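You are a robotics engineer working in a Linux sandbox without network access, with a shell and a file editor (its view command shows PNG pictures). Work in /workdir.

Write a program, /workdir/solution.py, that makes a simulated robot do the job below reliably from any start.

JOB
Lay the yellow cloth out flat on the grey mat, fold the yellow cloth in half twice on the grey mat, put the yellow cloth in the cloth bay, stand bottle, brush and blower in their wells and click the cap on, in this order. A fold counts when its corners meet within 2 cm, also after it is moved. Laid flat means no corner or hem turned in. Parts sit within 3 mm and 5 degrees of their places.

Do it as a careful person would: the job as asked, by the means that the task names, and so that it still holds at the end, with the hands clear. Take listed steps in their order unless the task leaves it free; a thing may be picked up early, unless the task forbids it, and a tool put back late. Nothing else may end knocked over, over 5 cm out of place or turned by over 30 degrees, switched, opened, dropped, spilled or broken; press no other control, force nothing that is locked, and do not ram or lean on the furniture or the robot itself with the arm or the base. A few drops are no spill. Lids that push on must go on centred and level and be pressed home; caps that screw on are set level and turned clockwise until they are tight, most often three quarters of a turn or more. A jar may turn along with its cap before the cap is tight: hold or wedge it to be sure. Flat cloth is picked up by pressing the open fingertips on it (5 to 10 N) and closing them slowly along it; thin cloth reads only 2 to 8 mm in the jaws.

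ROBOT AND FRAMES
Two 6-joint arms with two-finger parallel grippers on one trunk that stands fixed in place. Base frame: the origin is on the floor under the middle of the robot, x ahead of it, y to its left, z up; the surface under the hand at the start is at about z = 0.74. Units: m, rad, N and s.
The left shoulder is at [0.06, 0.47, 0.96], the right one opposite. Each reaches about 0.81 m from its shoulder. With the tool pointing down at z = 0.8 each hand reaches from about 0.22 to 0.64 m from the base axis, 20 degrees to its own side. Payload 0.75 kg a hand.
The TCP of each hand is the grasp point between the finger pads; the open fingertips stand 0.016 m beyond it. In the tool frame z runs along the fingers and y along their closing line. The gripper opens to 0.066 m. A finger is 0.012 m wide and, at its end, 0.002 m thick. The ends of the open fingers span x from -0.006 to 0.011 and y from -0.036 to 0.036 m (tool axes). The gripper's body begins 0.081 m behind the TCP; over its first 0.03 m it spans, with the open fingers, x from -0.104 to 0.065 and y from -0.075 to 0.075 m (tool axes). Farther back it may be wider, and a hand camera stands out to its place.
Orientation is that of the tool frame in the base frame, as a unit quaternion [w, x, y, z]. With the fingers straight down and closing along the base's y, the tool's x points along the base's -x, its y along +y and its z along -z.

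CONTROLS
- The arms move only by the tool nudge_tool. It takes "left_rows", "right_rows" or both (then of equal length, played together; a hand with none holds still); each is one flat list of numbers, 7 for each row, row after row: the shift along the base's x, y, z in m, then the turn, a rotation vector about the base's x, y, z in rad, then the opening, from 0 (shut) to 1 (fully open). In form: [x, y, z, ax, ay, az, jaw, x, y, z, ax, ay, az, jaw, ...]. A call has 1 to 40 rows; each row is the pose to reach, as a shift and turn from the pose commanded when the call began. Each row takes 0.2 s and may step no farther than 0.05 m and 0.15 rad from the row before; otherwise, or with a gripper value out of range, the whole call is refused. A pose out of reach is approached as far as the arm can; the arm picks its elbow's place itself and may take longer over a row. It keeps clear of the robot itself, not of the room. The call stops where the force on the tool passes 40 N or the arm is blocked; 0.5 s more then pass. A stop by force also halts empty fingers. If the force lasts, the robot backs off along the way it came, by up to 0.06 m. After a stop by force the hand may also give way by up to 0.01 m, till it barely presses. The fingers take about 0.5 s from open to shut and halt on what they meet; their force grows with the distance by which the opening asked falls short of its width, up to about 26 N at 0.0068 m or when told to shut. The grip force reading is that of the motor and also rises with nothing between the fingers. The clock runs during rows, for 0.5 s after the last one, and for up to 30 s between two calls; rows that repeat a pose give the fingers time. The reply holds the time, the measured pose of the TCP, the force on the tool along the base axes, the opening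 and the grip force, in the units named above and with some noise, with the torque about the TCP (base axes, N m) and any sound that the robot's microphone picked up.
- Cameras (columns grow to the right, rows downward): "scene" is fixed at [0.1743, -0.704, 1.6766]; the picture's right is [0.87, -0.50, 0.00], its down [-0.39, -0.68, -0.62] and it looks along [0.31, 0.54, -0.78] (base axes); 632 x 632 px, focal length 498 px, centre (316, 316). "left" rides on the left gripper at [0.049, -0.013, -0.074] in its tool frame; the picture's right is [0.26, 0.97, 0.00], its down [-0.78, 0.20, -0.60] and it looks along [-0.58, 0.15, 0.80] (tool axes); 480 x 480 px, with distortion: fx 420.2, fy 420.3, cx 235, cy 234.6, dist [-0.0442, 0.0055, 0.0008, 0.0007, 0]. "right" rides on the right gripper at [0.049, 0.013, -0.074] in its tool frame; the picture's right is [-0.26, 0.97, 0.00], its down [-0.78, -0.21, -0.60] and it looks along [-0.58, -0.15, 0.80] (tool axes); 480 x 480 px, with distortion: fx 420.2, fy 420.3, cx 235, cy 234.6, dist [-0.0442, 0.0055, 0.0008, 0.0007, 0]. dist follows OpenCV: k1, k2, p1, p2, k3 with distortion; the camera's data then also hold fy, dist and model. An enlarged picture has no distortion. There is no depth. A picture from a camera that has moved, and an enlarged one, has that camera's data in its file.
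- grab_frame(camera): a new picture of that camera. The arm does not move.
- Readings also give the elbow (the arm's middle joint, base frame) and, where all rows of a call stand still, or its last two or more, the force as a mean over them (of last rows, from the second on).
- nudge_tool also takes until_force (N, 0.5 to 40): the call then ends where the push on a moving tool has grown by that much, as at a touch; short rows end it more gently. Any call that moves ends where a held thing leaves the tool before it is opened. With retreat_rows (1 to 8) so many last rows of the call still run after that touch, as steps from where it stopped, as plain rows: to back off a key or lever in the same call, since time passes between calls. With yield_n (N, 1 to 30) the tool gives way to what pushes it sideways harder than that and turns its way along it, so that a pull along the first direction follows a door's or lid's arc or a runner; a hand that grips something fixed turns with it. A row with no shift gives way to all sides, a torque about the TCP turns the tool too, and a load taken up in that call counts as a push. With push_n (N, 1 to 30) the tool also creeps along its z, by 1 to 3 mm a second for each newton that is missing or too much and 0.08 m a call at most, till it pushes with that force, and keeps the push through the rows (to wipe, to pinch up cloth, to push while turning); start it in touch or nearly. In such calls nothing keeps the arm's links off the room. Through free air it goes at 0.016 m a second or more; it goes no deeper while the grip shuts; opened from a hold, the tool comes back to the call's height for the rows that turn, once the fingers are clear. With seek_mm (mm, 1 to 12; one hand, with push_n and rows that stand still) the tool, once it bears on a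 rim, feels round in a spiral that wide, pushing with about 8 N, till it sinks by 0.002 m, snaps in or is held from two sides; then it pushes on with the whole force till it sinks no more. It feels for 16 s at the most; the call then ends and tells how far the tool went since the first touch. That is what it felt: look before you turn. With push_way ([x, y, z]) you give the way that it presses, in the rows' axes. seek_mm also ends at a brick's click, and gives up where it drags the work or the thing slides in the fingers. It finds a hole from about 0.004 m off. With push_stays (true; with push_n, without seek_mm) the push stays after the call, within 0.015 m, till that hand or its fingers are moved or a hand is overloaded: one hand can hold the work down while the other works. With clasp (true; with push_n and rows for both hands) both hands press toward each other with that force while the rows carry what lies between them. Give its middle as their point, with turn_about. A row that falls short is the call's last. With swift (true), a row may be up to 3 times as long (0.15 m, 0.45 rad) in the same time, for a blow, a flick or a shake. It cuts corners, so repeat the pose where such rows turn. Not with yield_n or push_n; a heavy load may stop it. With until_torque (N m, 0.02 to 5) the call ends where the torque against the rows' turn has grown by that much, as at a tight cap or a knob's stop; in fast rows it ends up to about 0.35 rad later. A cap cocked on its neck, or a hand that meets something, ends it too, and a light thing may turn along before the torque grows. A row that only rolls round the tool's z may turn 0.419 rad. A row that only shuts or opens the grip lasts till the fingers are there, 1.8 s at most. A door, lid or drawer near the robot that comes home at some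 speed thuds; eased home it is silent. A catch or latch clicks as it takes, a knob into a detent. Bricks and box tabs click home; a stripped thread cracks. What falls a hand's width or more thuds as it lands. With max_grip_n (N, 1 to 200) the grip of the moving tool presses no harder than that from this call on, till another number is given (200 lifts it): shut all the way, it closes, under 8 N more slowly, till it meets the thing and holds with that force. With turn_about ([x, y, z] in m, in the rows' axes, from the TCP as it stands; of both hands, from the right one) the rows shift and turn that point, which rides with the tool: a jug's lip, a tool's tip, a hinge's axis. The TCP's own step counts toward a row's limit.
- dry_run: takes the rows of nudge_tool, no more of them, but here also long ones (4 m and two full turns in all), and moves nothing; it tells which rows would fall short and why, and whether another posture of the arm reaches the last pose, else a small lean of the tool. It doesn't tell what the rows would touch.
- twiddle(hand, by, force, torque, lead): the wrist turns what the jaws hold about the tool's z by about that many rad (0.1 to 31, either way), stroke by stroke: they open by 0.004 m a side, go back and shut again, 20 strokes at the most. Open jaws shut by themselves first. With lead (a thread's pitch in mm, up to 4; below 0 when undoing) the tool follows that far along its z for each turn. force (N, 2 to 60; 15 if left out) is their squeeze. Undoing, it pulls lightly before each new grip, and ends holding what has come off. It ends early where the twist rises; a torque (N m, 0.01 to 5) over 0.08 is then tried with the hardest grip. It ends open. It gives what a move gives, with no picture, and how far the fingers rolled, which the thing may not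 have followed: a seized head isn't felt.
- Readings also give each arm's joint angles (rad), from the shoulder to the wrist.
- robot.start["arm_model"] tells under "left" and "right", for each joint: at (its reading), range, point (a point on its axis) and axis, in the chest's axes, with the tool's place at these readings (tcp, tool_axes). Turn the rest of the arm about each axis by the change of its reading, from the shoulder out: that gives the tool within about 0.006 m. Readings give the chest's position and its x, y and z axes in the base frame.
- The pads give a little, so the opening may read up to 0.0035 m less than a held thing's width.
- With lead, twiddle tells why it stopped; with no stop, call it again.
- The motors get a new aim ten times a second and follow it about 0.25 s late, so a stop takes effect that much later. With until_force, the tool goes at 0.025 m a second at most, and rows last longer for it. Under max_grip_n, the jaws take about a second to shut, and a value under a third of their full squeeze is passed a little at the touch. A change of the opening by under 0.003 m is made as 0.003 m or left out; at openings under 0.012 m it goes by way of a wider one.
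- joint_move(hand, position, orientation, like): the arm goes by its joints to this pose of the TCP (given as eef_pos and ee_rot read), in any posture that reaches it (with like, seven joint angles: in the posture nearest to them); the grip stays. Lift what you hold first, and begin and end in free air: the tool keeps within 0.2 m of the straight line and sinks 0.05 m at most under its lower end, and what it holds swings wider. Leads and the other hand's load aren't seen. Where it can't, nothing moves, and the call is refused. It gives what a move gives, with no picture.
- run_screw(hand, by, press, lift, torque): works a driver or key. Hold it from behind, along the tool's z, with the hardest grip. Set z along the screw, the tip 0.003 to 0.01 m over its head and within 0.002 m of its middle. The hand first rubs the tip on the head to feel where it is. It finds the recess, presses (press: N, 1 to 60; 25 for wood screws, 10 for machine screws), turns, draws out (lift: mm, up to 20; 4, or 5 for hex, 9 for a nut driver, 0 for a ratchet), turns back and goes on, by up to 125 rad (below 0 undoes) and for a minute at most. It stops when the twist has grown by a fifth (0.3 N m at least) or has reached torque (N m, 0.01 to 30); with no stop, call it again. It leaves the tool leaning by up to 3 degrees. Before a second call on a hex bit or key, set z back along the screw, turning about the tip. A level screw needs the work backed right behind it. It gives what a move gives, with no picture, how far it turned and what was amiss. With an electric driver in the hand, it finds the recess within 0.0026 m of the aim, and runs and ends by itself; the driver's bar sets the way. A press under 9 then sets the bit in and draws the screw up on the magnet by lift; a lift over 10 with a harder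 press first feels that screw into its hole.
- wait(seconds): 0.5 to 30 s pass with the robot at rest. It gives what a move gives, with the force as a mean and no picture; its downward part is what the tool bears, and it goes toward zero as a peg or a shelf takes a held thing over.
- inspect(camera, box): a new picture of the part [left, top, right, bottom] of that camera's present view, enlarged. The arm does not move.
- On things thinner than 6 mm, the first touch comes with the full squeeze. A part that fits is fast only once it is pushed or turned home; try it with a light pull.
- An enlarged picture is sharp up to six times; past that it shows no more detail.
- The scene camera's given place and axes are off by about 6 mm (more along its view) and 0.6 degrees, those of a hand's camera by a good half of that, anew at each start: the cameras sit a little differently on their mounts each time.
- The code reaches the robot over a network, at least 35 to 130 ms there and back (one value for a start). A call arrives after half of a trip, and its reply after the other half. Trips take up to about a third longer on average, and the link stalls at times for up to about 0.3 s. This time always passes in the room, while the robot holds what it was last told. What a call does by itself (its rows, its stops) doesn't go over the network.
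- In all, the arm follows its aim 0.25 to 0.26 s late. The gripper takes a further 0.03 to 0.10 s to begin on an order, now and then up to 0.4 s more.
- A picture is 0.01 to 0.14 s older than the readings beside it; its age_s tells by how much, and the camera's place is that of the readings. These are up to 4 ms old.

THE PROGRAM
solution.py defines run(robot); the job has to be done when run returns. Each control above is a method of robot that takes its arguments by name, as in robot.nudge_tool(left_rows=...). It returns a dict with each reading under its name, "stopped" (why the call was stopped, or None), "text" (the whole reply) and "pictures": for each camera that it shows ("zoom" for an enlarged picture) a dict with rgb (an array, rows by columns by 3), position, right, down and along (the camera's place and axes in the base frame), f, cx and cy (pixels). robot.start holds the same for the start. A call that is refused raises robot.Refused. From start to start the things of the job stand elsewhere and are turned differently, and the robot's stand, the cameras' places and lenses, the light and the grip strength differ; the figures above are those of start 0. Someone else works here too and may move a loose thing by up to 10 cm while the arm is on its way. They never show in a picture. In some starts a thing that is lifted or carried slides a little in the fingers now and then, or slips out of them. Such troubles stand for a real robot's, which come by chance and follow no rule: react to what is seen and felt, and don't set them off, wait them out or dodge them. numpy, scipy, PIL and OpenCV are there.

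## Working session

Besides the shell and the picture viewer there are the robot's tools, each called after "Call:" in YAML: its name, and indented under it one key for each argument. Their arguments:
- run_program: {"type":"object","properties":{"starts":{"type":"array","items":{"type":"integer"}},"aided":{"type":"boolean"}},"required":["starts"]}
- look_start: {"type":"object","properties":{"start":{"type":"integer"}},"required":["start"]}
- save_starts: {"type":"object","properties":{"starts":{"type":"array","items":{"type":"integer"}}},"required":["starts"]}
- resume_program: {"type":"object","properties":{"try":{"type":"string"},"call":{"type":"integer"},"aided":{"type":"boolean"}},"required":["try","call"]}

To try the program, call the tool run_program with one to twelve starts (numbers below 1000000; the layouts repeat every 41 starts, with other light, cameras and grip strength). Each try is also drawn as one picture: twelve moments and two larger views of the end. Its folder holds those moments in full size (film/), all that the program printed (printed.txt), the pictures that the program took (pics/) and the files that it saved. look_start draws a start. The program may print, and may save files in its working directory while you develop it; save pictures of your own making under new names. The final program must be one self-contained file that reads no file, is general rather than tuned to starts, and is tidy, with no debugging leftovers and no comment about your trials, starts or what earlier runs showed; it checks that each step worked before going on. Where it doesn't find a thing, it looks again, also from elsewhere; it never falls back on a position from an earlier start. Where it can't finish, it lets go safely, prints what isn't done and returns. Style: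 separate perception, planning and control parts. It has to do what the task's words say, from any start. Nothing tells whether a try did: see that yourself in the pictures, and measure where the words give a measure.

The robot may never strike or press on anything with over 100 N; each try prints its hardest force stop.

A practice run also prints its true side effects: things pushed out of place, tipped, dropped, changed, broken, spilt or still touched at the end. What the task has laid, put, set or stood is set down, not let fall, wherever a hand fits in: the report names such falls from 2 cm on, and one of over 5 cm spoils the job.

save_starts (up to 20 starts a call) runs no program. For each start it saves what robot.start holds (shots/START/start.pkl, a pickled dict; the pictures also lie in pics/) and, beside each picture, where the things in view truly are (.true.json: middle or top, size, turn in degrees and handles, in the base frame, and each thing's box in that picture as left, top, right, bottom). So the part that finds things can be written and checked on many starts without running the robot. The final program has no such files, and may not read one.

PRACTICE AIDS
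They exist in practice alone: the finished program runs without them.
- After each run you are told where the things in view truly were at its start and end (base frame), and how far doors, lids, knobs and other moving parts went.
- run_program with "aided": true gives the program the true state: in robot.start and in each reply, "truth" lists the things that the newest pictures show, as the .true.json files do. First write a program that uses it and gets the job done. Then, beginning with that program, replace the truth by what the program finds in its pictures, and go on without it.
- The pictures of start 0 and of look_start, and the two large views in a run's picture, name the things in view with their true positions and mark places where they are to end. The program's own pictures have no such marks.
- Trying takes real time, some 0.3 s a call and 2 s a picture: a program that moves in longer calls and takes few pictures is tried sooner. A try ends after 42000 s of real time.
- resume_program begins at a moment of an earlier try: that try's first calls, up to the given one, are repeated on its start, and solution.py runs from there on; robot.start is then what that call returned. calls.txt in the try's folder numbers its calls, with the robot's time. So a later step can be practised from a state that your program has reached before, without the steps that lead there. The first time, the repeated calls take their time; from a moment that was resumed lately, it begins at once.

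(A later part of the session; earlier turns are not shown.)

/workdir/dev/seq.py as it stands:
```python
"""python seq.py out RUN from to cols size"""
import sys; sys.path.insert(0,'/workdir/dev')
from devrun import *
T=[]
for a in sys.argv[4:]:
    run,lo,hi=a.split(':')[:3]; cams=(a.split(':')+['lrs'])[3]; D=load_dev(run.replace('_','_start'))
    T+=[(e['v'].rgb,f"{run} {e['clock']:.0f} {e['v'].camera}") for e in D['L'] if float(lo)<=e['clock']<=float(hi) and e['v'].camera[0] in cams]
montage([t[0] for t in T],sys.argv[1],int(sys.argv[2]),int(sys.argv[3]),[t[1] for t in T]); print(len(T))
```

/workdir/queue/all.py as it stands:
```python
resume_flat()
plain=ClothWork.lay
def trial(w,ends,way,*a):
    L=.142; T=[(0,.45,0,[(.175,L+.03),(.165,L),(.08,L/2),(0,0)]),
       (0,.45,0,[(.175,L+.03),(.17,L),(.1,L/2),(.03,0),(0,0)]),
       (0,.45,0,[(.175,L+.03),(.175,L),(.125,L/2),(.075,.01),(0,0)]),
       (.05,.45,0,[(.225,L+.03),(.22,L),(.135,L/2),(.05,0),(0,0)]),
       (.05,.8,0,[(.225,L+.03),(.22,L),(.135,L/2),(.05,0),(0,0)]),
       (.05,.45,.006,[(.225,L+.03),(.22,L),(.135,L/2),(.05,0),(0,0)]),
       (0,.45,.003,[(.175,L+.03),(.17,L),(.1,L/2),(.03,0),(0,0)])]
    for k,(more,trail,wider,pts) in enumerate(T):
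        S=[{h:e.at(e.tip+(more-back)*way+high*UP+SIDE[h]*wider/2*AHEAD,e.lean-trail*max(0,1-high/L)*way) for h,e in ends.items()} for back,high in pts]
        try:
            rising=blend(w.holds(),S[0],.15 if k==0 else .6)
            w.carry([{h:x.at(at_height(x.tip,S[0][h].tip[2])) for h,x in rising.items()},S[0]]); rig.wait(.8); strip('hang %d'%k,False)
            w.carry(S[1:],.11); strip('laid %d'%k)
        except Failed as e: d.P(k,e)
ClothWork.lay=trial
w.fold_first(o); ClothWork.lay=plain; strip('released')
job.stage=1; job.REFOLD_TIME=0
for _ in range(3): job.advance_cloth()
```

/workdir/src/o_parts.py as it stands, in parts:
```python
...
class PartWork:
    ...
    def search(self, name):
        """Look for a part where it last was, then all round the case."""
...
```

```bash
cd /workdir; cut -c1-250 runs/074_start188/log.txt; head -3 runs/073_start188/log.txt | cut -c1-200; grep -A3 "FLAT after" runs/073_start188/log.txt | cut -c1-250; grep -n -A12 "def true_parts" dev/*.py | head -30; sed -n 1,75p src/k_plan.py
```

```text
[22 248] doubt [inf, inf] 15 4 leaflet [102, -3, 0] 39
[25 255] outline area 0.26 ([[636, -215, 744], [330, -223, 741], [310, 87, 748], [620, 102, 750]], 0.98) [((1.0), 2, 131), ((1.0), 0, 51), ((1.0), 3, 15)]
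[25 255] fold_first raised Failed('the cloth is out of reach')
[25 255] ERR [('job.py', 19), ('n_cloth.py', 413), ('l_plan_cloth.py', 72)] Failed('the cloth is out of reach')
[19 33] doubt [(1.2), (0.8)] 15 13 leaflet [175, 25, 0] 1
[19 33] cleared
[22 44] outline area 0.19 ([[349, 259, 747], [408, 194, 746], [590, 212, 745], [441, 354, 741]], 0.22) [((1.0), 0, 27), ((0.82), 1, 10), ((1.0), 2, 4), ((0.9), 3, 4)]
[126 216] FLAT after 183 0.98 sides [306, 317, 310, 311] skew -1.1 z [1, 4, 10, 8] at [476, -61] 126
[129 224] pinch {'l': ([472, 84, 740], (-1.55), (0.0), 0.55), 'r': ([479, -208, 740], (-1.55), (0.0), 0.55)}
[135 232] pinched {'l': (3, 139, [474, 84, 743], 0.0022), 'r': (1, 135, [485, -206, 742], 0.0022)} ([[626, -214, 744], [351, -222, 741], [328, 92, 746], [612, 102, 750]], 0.9)
[137 239] carried {'l': (3, 144, [300, 47, 921], 0.0022), 'r': (1, 127, [588, 48, 920], 0.0022)} ([[612, 49, 792], [604, 41, 794], [292, 39, 775], [296, 64, 778]], 0.11)
--
[376 634] FLAT after 275 0.99 sides [306, 308, 308, 311] skew 0.8 z [1, 2, 8, 8] at [474, -61] 376
[379 642] pinch {'l': ([475, 86, 740], (-1.59), (0.0), 0.55), 'r': ([470, -205, 740], (-1.59), (0.0), 0.55)}
[385 655] pinched {'l': (0, 138, [477, 82, 743], 0.0022), 'r': (2, 136, [477, -205, 742], 0.0)} ([[612, 107, 748], [334, 90, 748], [342, -224, 741], [638, -197, 741]], 0.92)
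[386 656] fold_first raised Failed('a pinch came up empty')
dev/exp.py:175:def true_parts(d):
dev/exp.py-176-    for n,f in FULL.items():
dev/exp.py-177-        if f in d.truth: d.rig.room.parts[n]=part_of(n,d.truth[f],d.mine,d.rig.calibration.case)
dev/exp.py-178-LEANS=[np.zeros(3)]+[size*heading(a) for size in np.arange(.08,1.1,.08) for a in np.arange(12)*np.pi/6]
dev/exp.py-179-def leaning(f,ln): return rot_exp(np.cross(ln,UP))@tool_turn(f)
dev/exp.py-180-def hold2(rig,h,p,f,ln=np.zeros(3),margin=.012,opening=.025):
dev/exp.py-181-    out=unit(at_height(p-SHOULDER[h],0))
dev/exp.py-182-    for e in LEANS:
dev/exp.py-183-        P=at_tip(p,leaning(f,ln+e)); q=rig.arm(h).joints(P)
dev/exp.py-184-        if q is not None and rig.arm(h).joints(P.shifted(.012*out)) is not None and rig.room.clearance(h,q,opening)>=margin: return P,ln+e
dev/exp.py-185-    raise Failed('no hold %s %s'%(h,p))
dev/exp.py-186-def arc(rig,h,e,f0,f1,height,l0,n=10):
dev/exp.py-187-    g=rig.tip(h); l1=hold2(rig,h,e,f1)[1]
# ======================================================================================================
# Planning: the room and paths through it
# ======================================================================================================
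ARM_GAP = 0.03
LEAST_WRIST_BEND = 0.3  # nearer to straight, the wrist would have to spin
LEVEL = np.zeros(3)
AHEAD, LEFTWARD = heading(0), heading(np.pi / 2)


def finger_points(opening):
    """Points on the edges of both fingers, in the tool frame."""
    tip = np.array([[-0.001, 0, 0.0155], [0.010, 0, 0.0155], [0.010, 0.003, 0.0155], [-0.001, 0.003, 0.0155]])
    root = np.array([[-0.022, 0.005, -0.046], [0.022, 0.005, -0.046], [0.022, 0.027, -0.046], [-0.022, 0.027, -0.046]])
    edges = np.linspace(tip, root, 7)
    points = np.vstack([edges.reshape(-1, 3), (edges[:, 2] + edges[:, 3]) / 2]) + [0, opening / 2, 0]
    return np.vstack([points, points * [1, -1, 1]])


class Room:
    """What the arms must keep clear of: the table, the platform, the case, the leaflet and the loose parts."""

    def __init__(self, calibration):
        self.calibration = calibration
        self.parts, self.bay_filled = {}, False
        self.pushed_case = None  # the case's frame, once it has been touched
        self.leaflet, self.leaflet_half = calibration.mat @ Pose([MAT_HALF - 0.075, 0, 0], np.eye(3)), 0.36

    @property
    def case(self):
        return self.pushed_case or self.calibration.case

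    def on_table(self, point):
        """Whether a point is over the part of the table that the job's things can be on."""
        x, y, _ = self.calibration.case.inv()(point)
        before_leaflet = self.leaflet.inv()(point)[0] < 0 or abs(self.leaflet.inv()(point)[1]) > self.leaflet_half
        return bool(-0.225 < x < 0.32 and -0.36 < y < 0.8 and before_leaflet)

    def distance(self, points, skip=()):
        """How far points are from all but the table."""
        in_case, (x, y, z) = self.case.inv()(points), self.leaflet.inv()(points).T
        before = (z - TABLE) * np.sin(LEAFLET_LEAN) - x * np.cos(LEAFLET_LEAN)
        gaps = [np.maximum(before, np.maximum(z - LEAFLET_TOP, np.abs(y) - self.leaflet_half))]
        if "case" not in skip:
            to_wall = BAY_HALF - np.abs(in_case[:, :2]).max(1)
            outside = np.minimum(box_distance(in_case, CASE_BOX, CASE_TOP), box_distance(in_case, BOARD_BOX, BOARD_TOP))
            gaps.append(np.where((to_wall > 0) & (not self.bay_filled), np.hypot(to_wall, np.maximum(z - CASE_TOP, 0)), outside))
        gaps += [part.distance(points) for name, part in self.parts.items() if name not in skip]
        return np.min(gaps, 0)

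    def clearance(self, hand, q, opening=JAW_SPAN, skip=(), load=None):
        """The arm's least gap to the room; its fingers may touch the table. `load`: balls in the tool frame."""
        arm = self.calibration.arm[hand]
        tool = arm.tool(q)
        centres, radii = (column[FINGER_BALLS:-10] for column in robot_balls(arm, q))
        gaps = [np.minimum(self.distance(centres, skip), centres[:, 2] - TABLE) - radii,
                box_distance(centres, (-1, PLATFORM_FRONT - 0.03, -1, 1), PLATFORM_TOP) - radii,
                self.distance(tool(finger_points(opening)), skip)]
        if load is not None:
            gaps.append(self.distance(tool(load[:, :3]), skip) - load[:, 3])
        return min(gap.min() for gap in gaps)

    def arms_apart(self, joints):
        (a, a_radii), (b, b_radii) = (robot_balls(self.calibration.arm[hand], joints[hand]) for hand in HANDS)
        return (norm(a[:, None] - b[None]) - a_radii[:, None] - b_radii[None]).min()

    def admits(self, hand, pose, opening, margin=0.01, joints=None, **options):
        """The joint readings for a pose that is well within reach and clear, also of the other arm's `joints`."""
        arm = self.calibration.arm[hand]
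        q = arm.joints(pose)
        farther = pose.shifted(0.016 * unit(at_height(pose.p - SHOULDER[hand], 0)))
        if q is None or q[4] < LEAST_WRIST_BEND or arm.joints(farther) is None:
            return None
        if joints is not None and self.arms_apart({**joints, hand: q}) < ARM_GAP:
            return None
        return q if self.clearance(hand, q, opening, **options) >= margin else None
```

```bash
cd /workdir; cp queue/all.py queue/lay1.py; echo "begin(99)" > queue/all.py
```

```text
(no output)
```

Call:
run_program:
  starts: [188,137,178,190]
  aided: true

```text
start 188: the program ran to its end; ended at 32 s after 19 calls; force stops 0; side effects: none; picture: runs/075_start188/film.png
truly, at the start (base frame, m): yellow cloth middle [0.468, 0.249, 0.759], its own corners [[0.349, 0.258, 0.747], [0.408, 0.193, 0.746], [0.59, 0.211, 0.745], [0.441, 0.353, 0.741]], 22% lying open; grey mat top [0.485, -0.07, 0.74], turned -90.0 degrees; cloth bay top [0.473, -0.42, 0.752], turned -90.0 degrees; screen cleaner bottle middle [0.3, -0.445, 0.799], turned 164.0 degrees; red vent brush middle [0.346, -0.46, 0.79], turned 88.0 degrees; black dust blower middle [0.326, -0.544, 0.798], turned 5.0 degrees; blue spray cap middle [0.339, -0.339, 0.762], turned 138.0 degrees; cleaning board middle [0.467, -0.42, 0.744], turned -90.0 degrees; blue cleaning case middle [0.502, -0.42, 0.762], turned -90.0 degrees
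truly, at the end (base frame, m): yellow cloth middle [0.468, 0.249, 0.759], its own corners [[0.349, 0.258, 0.747], [0.408, 0.193, 0.746], [0.59, 0.211, 0.745], [0.441, 0.353, 0.741]], 22% lying open; grey mat top [0.485, -0.07, 0.74], turned -90.0 degrees; cloth bay top [0.473, -0.42, 0.752], turned -90.0 degrees; screen cleaner bottle middle [0.3, -0.445, 0.799], turned 164.0 degrees; red vent brush middle [0.346, -0.46, 0.79], turned 88.0 degrees; black dust blower middle [0.326, -0.544, 0.798], turned 5.0 degrees; blue spray cap middle [0.339, -0.339, 0.762], turned 138.0 degrees; blue cleaning case middle [0.502, -0.42, 0.762], turned -90.0 degrees; cleaning board middle [0.467, -0.42, 0.744], turned -90.0 degrees; leaflet middle [0.752, -0.044, 0.873], turned -88.0 degrees; white lead plug middle [0.596, -0.593, 0.752], turned 0.0 degrees
None 13:30:19
real 78

start 137: the program ran to its end; ended at 31 s after 19 calls; force stops 0; side effects: none; picture: runs/075_start137/film.png
truly, at the start (base frame, m): yellow cloth middle [0.481, 0.189, 0.758], its own corners [[0.365, 0.205, 0.751], [0.416, 0.129, 0.744], [0.585, 0.162, 0.741], [0.435, 0.284, 0.742]], 23% lying open; grey mat top [0.485, -0.12, 0.74], turned -90.0 degrees; cloth bay top [0.473, -0.47, 0.752], turned -90.0 degrees; screen cleaner bottle middle [0.333, -0.438, 0.799], turned 14.0 degrees; red vent brush middle [0.329, -0.498, 0.79], turned -90.0 degrees; black dust blower middle [0.301, -0.596, 0.798], turned 112.0 degrees; blue spray cap middle [0.265, -0.492, 0.752], turned -93.0 degrees; cleaning board middle [0.467, -0.47, 0.744], turned -90.0 degrees
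truly, at the end (base frame, m): yellow cloth middle [0.481, 0.189, 0.758], its own corners [[0.365, 0.205, 0.751], [0.416, 0.129, 0.744], [0.585, 0.162, 0.741], [0.435, 0.284, 0.742]], 23% lying open; grey mat top [0.485, -0.12, 0.74], turned -90.0 degrees; cloth bay top [0.473, -0.47, 0.752], turned -90.0 degrees; screen cleaner bottle middle [0.333, -0.438, 0.799], turned 14.0 degrees; red vent brush middle [0.329, -0.498, 0.79], turned -90.0 degrees; black dust blower middle [0.301, -0.596, 0.798], turned 112.0 degrees; blue spray cap middle [0.265, -0.492, 0.752], turned -93.0 degrees; blue cleaning case middle [0.502, -0.47, 0.762], turned -90.0 degrees; cleaning board middle [0.467, -0.47, 0.744], turned -90.0 degrees; leaflet middle [0.833, -0.134, 0.873], turned -93.0 degrees
None 13:30:22
real 78

start 178: the program ran to its end; ended at 32 s after 19 calls; force stops 0; side effects: none; picture: runs/075_start178/film.png
truly, at the start (base frame, m): yellow cloth middle [0.481, 0.189, 0.758], its own corners [[0.365, 0.205, 0.751], [0.416, 0.128, 0.744], [0.585, 0.161, 0.741], [0.435, 0.284, 0.742]], 23% lying open; grey mat top [0.485, -0.12, 0.74], turned -90.0 degrees; cloth bay top [0.473, -0.47, 0.752], turned -90.0 degrees; screen cleaner bottle middle [0.333, -0.438, 0.799], turned 14.0 degrees; red vent brush middle [0.329, -0.498, 0.79], turned -90.0 degrees; black dust blower middle [0.301, -0.596, 0.798], turned 112.0 degrees; blue spray cap middle [0.265, -0.492, 0.752], turned -93.0 degrees; cleaning board middle [0.467, -0.47, 0.744], turned -90.0 degrees; blue cleaning case middle [0.502, -0.47, 0.762], turned -90.0 degrees
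truly, at the end (base frame, m): yellow cloth middle [0.481, 0.189, 0.758], its own corners [[0.365, 0.205, 0.751], [0.416, 0.128, 0.744], [0.585, 0.161, 0.741], [0.435, 0.284, 0.742]], 23% lying open; grey mat top [0.485, -0.12, 0.74], turned -90.0 degrees; cloth bay top [0.473, -0.47, 0.752], turned -90.0 degrees; screen cleaner bottle middle [0.333, -0.438, 0.799], turned 14.0 degrees; red vent brush middle [0.329, -0.498, 0.79], turned -90.0 degrees; black dust blower middle [0.301, -0.596, 0.798], turned 112.0 degrees; blue spray cap middle [0.265, -0.492, 0.752], turned -93.0 degrees; blue cleaning case middle [0.502, -0.47, 0.762], turned -90.0 degrees; cleaning board middle [0.467, -0.47, 0.744], turned -90.0 degrees; leaflet middle [0.833, -0.134, 0.873], turned -93.0 degrees
None 13:30:19
real 80

start 190: the program ran to its end; ended at 32 s after 19 calls; force stops 0; side effects: none; picture: runs/075_start190/film.png
truly, at the start (base frame, m): yellow cloth middle [0.468, 0.117, 0.759], its own corners [[0.357, 0.141, 0.749], [0.41, 0.073, 0.745], [0.556, 0.084, 0.741], [0.442, 0.226, 0.753]], 23% lying open; grey mat top [0.435, -0.17, 0.74], turned -90.0 degrees; cloth bay top [0.423, -0.52, 0.752], turned -90.0 degrees; screen cleaner bottle middle [0.279, -0.425, 0.799], turned -90.0 degrees; red vent brush middle [0.269, -0.596, 0.79], turned 127.0 degrees; black dust blower middle [0.246, -0.72, 0.758], turned 7.0 degrees; blue spray cap middle [0.279, -0.49, 0.762], turned -90.0 degrees; cleaning board middle [0.417, -0.52, 0.744], turned -90.0 degrees; blue cleaning case middle [0.452, -0.52, 0.762], turned -90.0 degrees
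truly, at the end (base frame, m): yellow cloth middle [0.468, 0.117, 0.759], its own corners [[0.357, 0.141, 0.749], [0.41, 0.073, 0.745], [0.556, 0.084, 0.741], [0.442, 0.226, 0.753]], 23% lying open; grey mat top [0.435, -0.17, 0.74], turned -90.0 degrees; cloth bay top [0.423, -0.52, 0.752], turned -90.0 degrees; screen cleaner bottle middle [0.279, -0.425, 0.799], turned -90.0 degrees; red vent brush middle [0.269, -0.596, 0.79], turned 127.0 degrees; black dust blower middle [0.246, -0.72, 0.758], turned 7.0 degrees; blue spray cap middle [0.279, -0.49, 0.762], turned -90.0 degrees; leaflet middle [0.751, -0.203, 0.873], turned -83.0 degrees; blue cleaning case middle [0.452, -0.52, 0.762], turned -90.0 degrees; cleaning board middle [0.417, -0.52, 0.744], turned -90.0 degrees
None 13:30:18
real 82
```

```bash
cd /workdir; sed "s/resume_flat()/resume_flat('075_start188')/" queue/lay1.py > queue/all.py; head -2 queue/all.py; head -1 runs/075_start188/log.txt
```

```text
resume_flat('075_start188')
plain=ClothWork.lay
[19 32] doubt [(1.2), (0.8)] 15 13 leaflet [175, 25, 0] 2
```

Call:
resume_program:
  try: "073_start188"
  call: 115
  aided: true

```text
start 188: the program ran to its end; ended at 406 s after 132 calls; force stops 0; side effects: none; picture: runs/076_start188/film.png
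truly, at the start (base frame, m): yellow cloth middle [0.468, 0.249, 0.759], its own corners [[0.349, 0.258, 0.747], [0.408, 0.193, 0.746], [0.59, 0.211, 0.745], [0.441, 0.353, 0.741]], 22% lying open; grey mat top [0.485, -0.07, 0.74], turned -90.0 degrees; cloth bay top [0.473, -0.42, 0.752], turned -90.0 degrees; screen cleaner bottle middle [0.3, -0.445, 0.799], turned 164.0 degrees; red vent brush middle [0.346, -0.46, 0.79], turned 88.0 degrees; black dust blower middle [0.326, -0.544, 0.798], turned 5.0 degrees; blue spray cap middle [0.339, -0.339, 0.762], turned 138.0 degrees; cleaning board middle [0.467, -0.42, 0.744], turned -90.0 degrees; blue cleaning case middle [0.502, -0.42, 0.762], turned -90.0 degrees
truly, at the end (base frame, m): yellow cloth middle [0.468, -0.423, 0.757], its own corners [[0.538, -0.353, 0.756], [0.538, -0.346, 0.755], [0.548, -0.35, 0.759], [0.548, -0.348, 0.757]], 25% lying open; grey mat top [0.485, -0.07, 0.74], turned -90.0 degrees; cloth bay top [0.473, -0.42, 0.752], turned -90.0 degrees; screen cleaner bottle middle [0.3, -0.445, 0.799], turned 164.0 degrees; red vent brush middle [0.346, -0.46, 0.79], turned 88.0 degrees; black dust blower middle [0.326, -0.544, 0.798], turned 5.0 degrees; blue spray cap middle [0.339, -0.339, 0.762], turned 138.0 degrees; cleaning board middle [0.467, -0.42, 0.744], turned -90.0 degrees; blue cleaning case middle [0.502, -0.42, 0.762], turned -90.0 degrees; white lead plug middle [0.596, -0.593, 0.752], turned 0.0 degrees; leaflet middle [0.752, -0.044, 0.873], turned -88.0 degrees; grey lead plug middle [0.584, -0.653, 0.752], turned -2.0 degrees; blue lead plug middle [0.554, -0.708, 0.752], turned -4.0 degrees; white lead middle [0.69, -0.593, 0.751]; grey lead middle [0.69, -0.653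, 0.751]; lead board middle [0.69, -0.648, 0.744], turned -90.0 degrees
None 13:32:22
[244] hang 0 l 178 [-8, -10, 27] [4, 27, 5] r 182 [15, 5, 51] [8, 4, 0] 0.1 288
[248] laid 0 l 13 [-9, 145, 1] [0, 2, 11] r 6 [7, 137, 10] [3, 8, 6] 0.5 295
[252] hang 1 l 175 [-6, 6, 23] [4, 18, 6] r 181 [17, 19, 49] [5, 5, 2] 0.11 289
[256] laid 1 l 12 [-10, 145, 3] [1, 1, 10] r 19 [6, 136, 10] [4, 8, 6] 0.49 295
[261] hang 2 l 177 [-10, 13, 25] [4, 15, 6] r 170 [10, 21, 39] [5, 4, 1] 0.12 292
[265] laid 2 l 13 [-3, 144, 3] [2, 2, 10] r 6 [18, 117, 10] [4, 5, 6] 0.46 291
[270] hang 3 l 177 [-6, 11, 25] [5, 15, 6] r 181 [16, 24, 50] [5, 5, 2] 0.12 290
[270] 3 the left hand cannot hold the cloth there
[273] hang 4 l 180 [-12, 12, 29] [5, 15, 6] r 174 [12, 23, 42] [5, 4, 3] 0.13 289
[273] 4 the left hand cannot hold the cloth there
[277] hang 5 l 179 [-1, 14, 28] [4, 12, 6] r 186 [14, 21, 54] [5, 4, 3] 0.11 297
[277] 5 the left hand cannot hold the cloth there
[280] hang 6 l 179 [-5, 13, 27] [4, 13, 6] r 180 [11, 21, 48] [5, 4, 2] 0.11 296
[284] laid 6 l 9 [-7, 147, 3] [1, -1, 10] r 7 [6, 139, 10] [4, 5, 6] 0.49 297
[287] released l 56 [18, 140, 2] [0, -1, 11] r 51 [14, 168, 10] [4, 5, 6] 0.5 317
[294] F1 far/near [4, 5, 6] [0, -1, 11] sheet [317, 162, 327, 152] 8 excess 15 53
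[369] F2 max 15 near-far [9, 8, 3] sheet [162, 160, 160, 156] 9 excess 12 104
[406] BAY max 11 [71, 73, 757] outline [-82, -86] [78, 76] excess 13 132
real 1500
```

```bash
cd /workdir; ls runs | tail -3; cut -c1-260 runs/076_start188/log.txt | tail -32; cd dev; python seq.py /tmp/a.png 4 450 076_188:246:410
```

```text
075_start188
075_start190
076_start188
[43 280] hang {'l': (3, 148, [301, 49, 919], 0.0022), 'r': (0, 133, [597, 51, 920], 0.0022)} ([[613, 75, 790], [608, 71, 788], [296, 62, 767], [300, 75, 773]], 0.11)
[44 280] hang 6 l 179 [-5, 13, 27] [4, 13, 6] r 180 [11, 21, 48] [5, 4, 2] 0.11 296
[45 284] carried {'l': (3, 146, [301, -125, 749], 0.0022), 'r': (1, 140, [598, -127, 747], 0.0022)} ([[609, 17, 756], [605, 12, 750], [294, 22, 743], [295, 21, 753]], 0.49)
[45 284] laid 6 l 9 [-7, 147, 3] [1, -1, 10] r 7 [6, 139, 10] [4, 5, 6] 0.49 297
[48 287] released ([[609, 16, 756], [605, 11, 750], [295, 23, 742], [295, 22, 753]], 0.5)
[48 287] released l 56 [18, 140, 2] [0, -1, 11] r 51 [14, 168, 10] [4, 5, 6] 0.5 317
[53 294] outline area 0.52 ([[609, 17, 756], [605, 12, 750], [295, 24, 742], [295, 23, 753]], 0.5) [((1.0), 3, 151), ((1.0), 1, 153), ((1.0), 0, 23), ((1.0), 2, 3)]
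[53 294]    sheet [317, 162, 327, 152] ragged 8 blunt [2, 7, 2, 1]
[53 294] F1 far/near [4, 5, 6] [0, -1, 11] sheet [317, 162, 327, 152] 8 excess 15 53
[66 312] scooped left [314, 8, 749] 0.0026 ([[606, 18, 755], [602, 12, 750], [294, 19, 747], [298, 24, 753]], 0.49)
[71 315] clamped: depth 14 moved [[-1, -4, 5], [3, 1, 0]] near-tip [[-21, 9, -2], [-18, 13, 4]] 0.0026
[71 315] pinch edge ([[606, 18, 755], [602, 12, 750], [294, 20, 747], [298, 24, 753]], 0.49)
[78 327] pinched {'l': (3, 22, [314, 11, 749], 0.0026), 'r': (2, 116, [317, -91, 742], 0.0026)} ([[606, 17, 755], [602, 11, 750], [294, 22, 747], [299, 26, 753]], 0.47)
[82 337] meet: miss None true [-13, -14] near-far [3, 2, 19] z 20
[84 338] meet: miss None true [-13, -11] near-far [4, 0, 15] z 17
[86 340] meet: miss None true [-12, -10] near-far [3, -1, 16] z 16
[88 341] meet: miss None true [-12, -10] near-far [3, -1, 15] z 16
[90 342] down far [[-1, -2, 9], [1, 2, 13]] near [[9, -7, 27], [-2, 4, 24]] near-tip [[15, 6, 12], [4, 17, 9]] [0.0026, 0.0019]
[97 352] out far [[0, -1, 1], [0, 1, 2]] near [[8, 10, 7], [6, 11, 3]] near-tip [[32, 15, -50], [30, 16, -54]] [0.016, 0.017]
[99 358] case ([0, -3], [0, 0])
[104 369] outline area 0.26 ([[547, 49, 742], [546, 48, 741], [555, 58, 747], [553, 59, 743]], 0.26) [((1.0), 1, 209), ((0.3), 1, 143), ((0.65), 3, 5), ((0.95), 1, 142)]
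[104 369]    sheet [162, 160, 160, 156] ragged 9 blunt [1, 10, 3, 2]
[104 369] F2 max 15 near-far [9, 8, 3] sheet [162, 160, 160, 156] 9 excess 12 104
[119 386] scooped right [453, -96, 754] 0.0042 ([[549, 46, 742], [549, 44, 741], [557, 51, 746], [556, 54, 743]], 0.25)
[122 388] clamped square 0.0042 moved [[1, -4, 0], [0, -4, 0], [-1, -9, -1], [1, -5, 0]]
[123 396] carried {'r': (0, 169, [428, -469, 766], 0.004)} ([[543, -346, 756], [543, -339, 756], [553, -344, 759], [553, -341, 757]], 0.24)
[125 399] released ([[543, -346, 756], [543, -339, 755], [553, -343, 759], [553, -341, 757]], 0.25)
[126 399] LAYERS released tip [-58, -79, 75] diag 0.90 199 z 15 [[-5, -4, 1], [3, -10, 4], [5, -9, 2]] 11
[128 402] case ([0, -3], [0, 0])
[132 406] outline area 0.25 ([[543, -346, 756], [543, -339, 755], [553, -343, 759], [553, -341, 757]], 0.25) [((0.23), 0, 199), ((1.0), 0, 152), ((1.0), 3, 1), ((0.95), 1, 143)]
[132 406]    sheet [153, 158, 157, 158] ragged 9 blunt [12, 1, 2, 3]
[132 406] BAY max 11 [71, 73, 757] outline [-82, -86] [78, 76] excess 13 132
37
```

View /tmp/a.png

```text
read_image /tmp/a.png failed: ret.returncode=1, ret.stderr=b'convert: the picture is 1800x4500 pixels; each side may be at most 4096\n'
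```

```bash
cd /workdir/dev; python seq.py /tmp/a.png 4 440 076_188:246:266:s 076_188:283:296 076_188:336:353 | tail -1; python -c "
from PIL import Image; print(Image.open('/tmp/a.png').size)"
```

```text
15
(1760, 1760)
```

View /tmp/a.png

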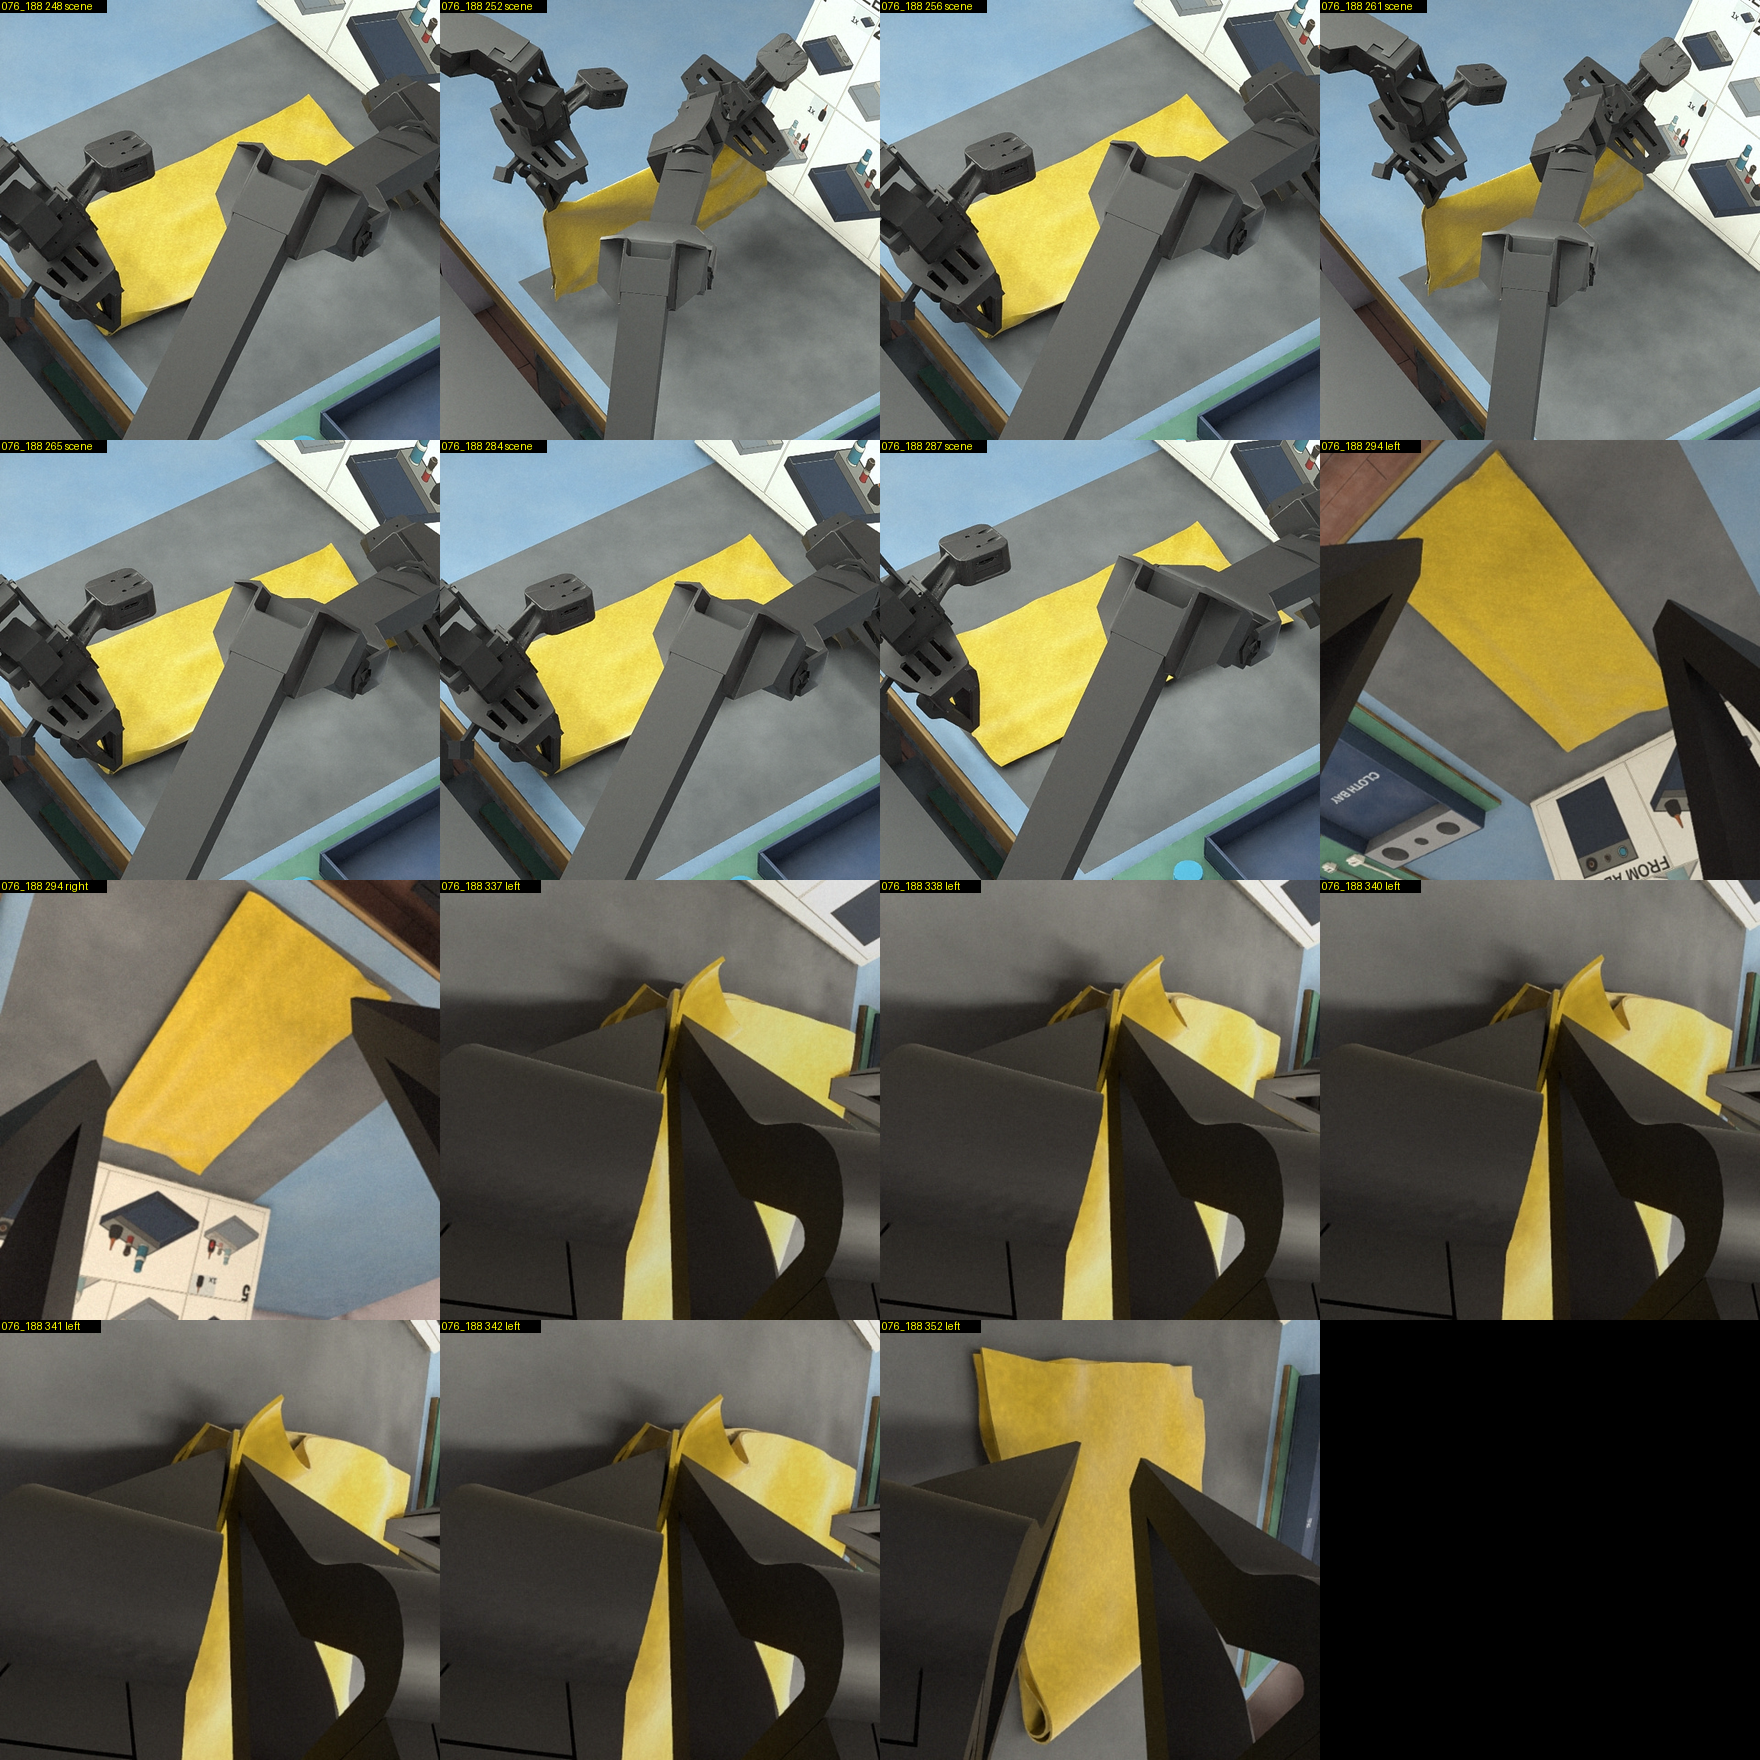

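```bash
cd /workdir; cat > dev/f2stage.py <<'E'
import re,glob,ast,sys,numpy as np
A=[]
for pat in sys.argv[1:]:
  for f in sorted(glob.glob(f'/workdir/runs/{pat}_*/log.txt')):
    L=[l.split('] ',1)[-1] for l in open(f)]; M=[]; out=''
    g=lambda key,l: np.array(ast.literal_eval(re.search(key+r' (\[.*?\]\]|\[[^\[]*?\])',l)[1] if re.search(key+r' \[\[',l) else re.search(key+r' (\[.*?\])',l)[1]))
    for l in L:
        if l.startswith('F1 far/near'): M=[]; out='F1 '+''.join(re.findall(r'\[.*?\]',l)[:2]).replace(' ','').ljust(22)
        elif l.startswith('meet'): M.append((re.search(r'miss (None|\[.*?\])',l)[1].replace(' ',''),g('true',l),g('near-far',l)))
        elif l.startswith('down far'): D=g('near',l).mean(0)-g('far',l).mean(0)
        elif l.startswith('out far'): O=g('near',l).mean(0)-g('far',l).mean(0)
        elif l.startswith('F2 max') and M:
            print(f.split('/')[-2].replace('_start','_').ljust(7),out,'seen',M[0][0].ljust(9),'true %3d %3d'%tuple(M[0][1]),'| first %3d %3d'%tuple(M[0][2][:2]),'n',len(M),'down %3d %3d'%tuple(D[:2]),'out %3d %3d'%tuple(O[:2]),'max',l.split()[2]); A.append(np.r_[M[0][2][:2],D[:2],O[:2]]); M=[]
  if A: A=np.array(A); print(pat,'median',np.median(A,0),'mad',np.round(1.48*np.median(np.abs(A-np.median(A,0)),0),1)); A=[]
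E
python dev/f2stage.py 067 073 076
```

```text
067_125 F1 [1,-1,9][-1,10,13]     seen [10,-4]   true   9  -7 | first -22   2 n 4 down -22   6 out -12  14 max 28
067_127 F1 [-3,3,1][-4,3,5]       seen [-1,-4]   true  -3  -1 | first -69 -58 n 2 down -67 -59 out -61 -56 max 174
067_135 F1 [-2,1,1][-3,2,6]       seen [7,1]     true  10  -2 | first -16  -7 n 4 down -12  -4 out -10   3 max 32
067_137 F1 [-5,9,4][-4,9,1]       seen [9,-2]    true  13 -12 | first -30   6 n 4 down -27   7 out -10  25 max 35
067_142 F1 [3,-5,6][3,10,2]       seen [6,-2]    true  10  -5 | first -27   3 n 4 down -22   0 out -16   7 max 30
067_147 F1 [-3,-2,8][0,7,11]      seen [7,-2]    true   6  -5 | first -15  -2 n 2 down  -9  -3 out  -7   5 max 14
067_148 F1 [0,-1,4][1,8,4]        seen [9,-3]    true   9  -3 | first -24  -4 n 2 down -16  -6 out  -7   2 max 19
067_160 F1 [-3,5,1][-2,10,0]      seen [5,-2]    true  12 -12 | first -29  12 n 4 down -16   8 out -12  20 max 31
067 median [-25.5    0.   -19.25  -2.   -11.25   6.  ] mad [5.9 7.4 7.4 9.2 4.1 8.9]
073_171 F1 [-3,8,2][2,8,11]       seen [-3,-8]   true  -5  -6 | first -19  -4 n 4 down -19  -9 out  -5  -2 max 32
073_173 F1 [16,10,9][9,-15,17]    seen [-13,0]   true -15 -10 | first  18  -3 n 4 down  16  -5 out  25  -3 max 39
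073_178 F1 [-2,-2,5][-4,8,2]      seen [1,1]     true   1   0 | first -11 -13 n 2 down  -9 -11 out   2 -10 max 22
073_179 F1 [-3,0,3][-1,4,4]       seen [-4,-3]   true  -6  -6 | first  -3  -8 n 4 down  -1  -7 out  12  10 max 20
073_181 F1 [-14,47,-7][-46,20,-15] seen [-8,-2]   true  -1 -28 | first -66 -43 n 2 down -71 -43 out -64 -42 max 189
073_184 F1 [-7,22,2][-5,8,4]      seen [-5,0]    true  -2 -12 | first -10   3 n 4 down  -8   0 out   1  12 max 30
073_188 F1 [3,15,2][2,7,13]       seen [0,-4]    true  -3  -9 | first  -6  -1 n 4 down  -3  -5 out   3   2 max 16
073_190 F1 [-2,0,4][1,-4,13]      seen [-3,-7]   true  -3  -9 | first  -7  -8 n 4 down  -7  -8 out  13   3 max 19
073_190 F1 [-5,22,8][-9,14,0]     seen [-14,2]   true -12  -8 | first   4   1 n 4 down   5   4 out  12  13 max 31
073_195 F1 [5,-3,1][2,5,2]        seen [-13,2]   true -11  -4 | first  -1  -5 n 3 down -11  -1 out   7   2 max 17
073 median [-6.5  -4.5  -8.   -6.5   5.25  2.25] mad [ 7.4  5.2  8.5  5.2 10.  10. ]
076_188 F1 [4,5,6][0,-1,11]       seen None      true -13 -14 | first   3   2 n 4 down   3  -1 out   7  10 max 15
076 median [ 3.   2.   3.5 -1.5  7.  10.5] mad [0. 0. 0. 0. 0. 0.]
```

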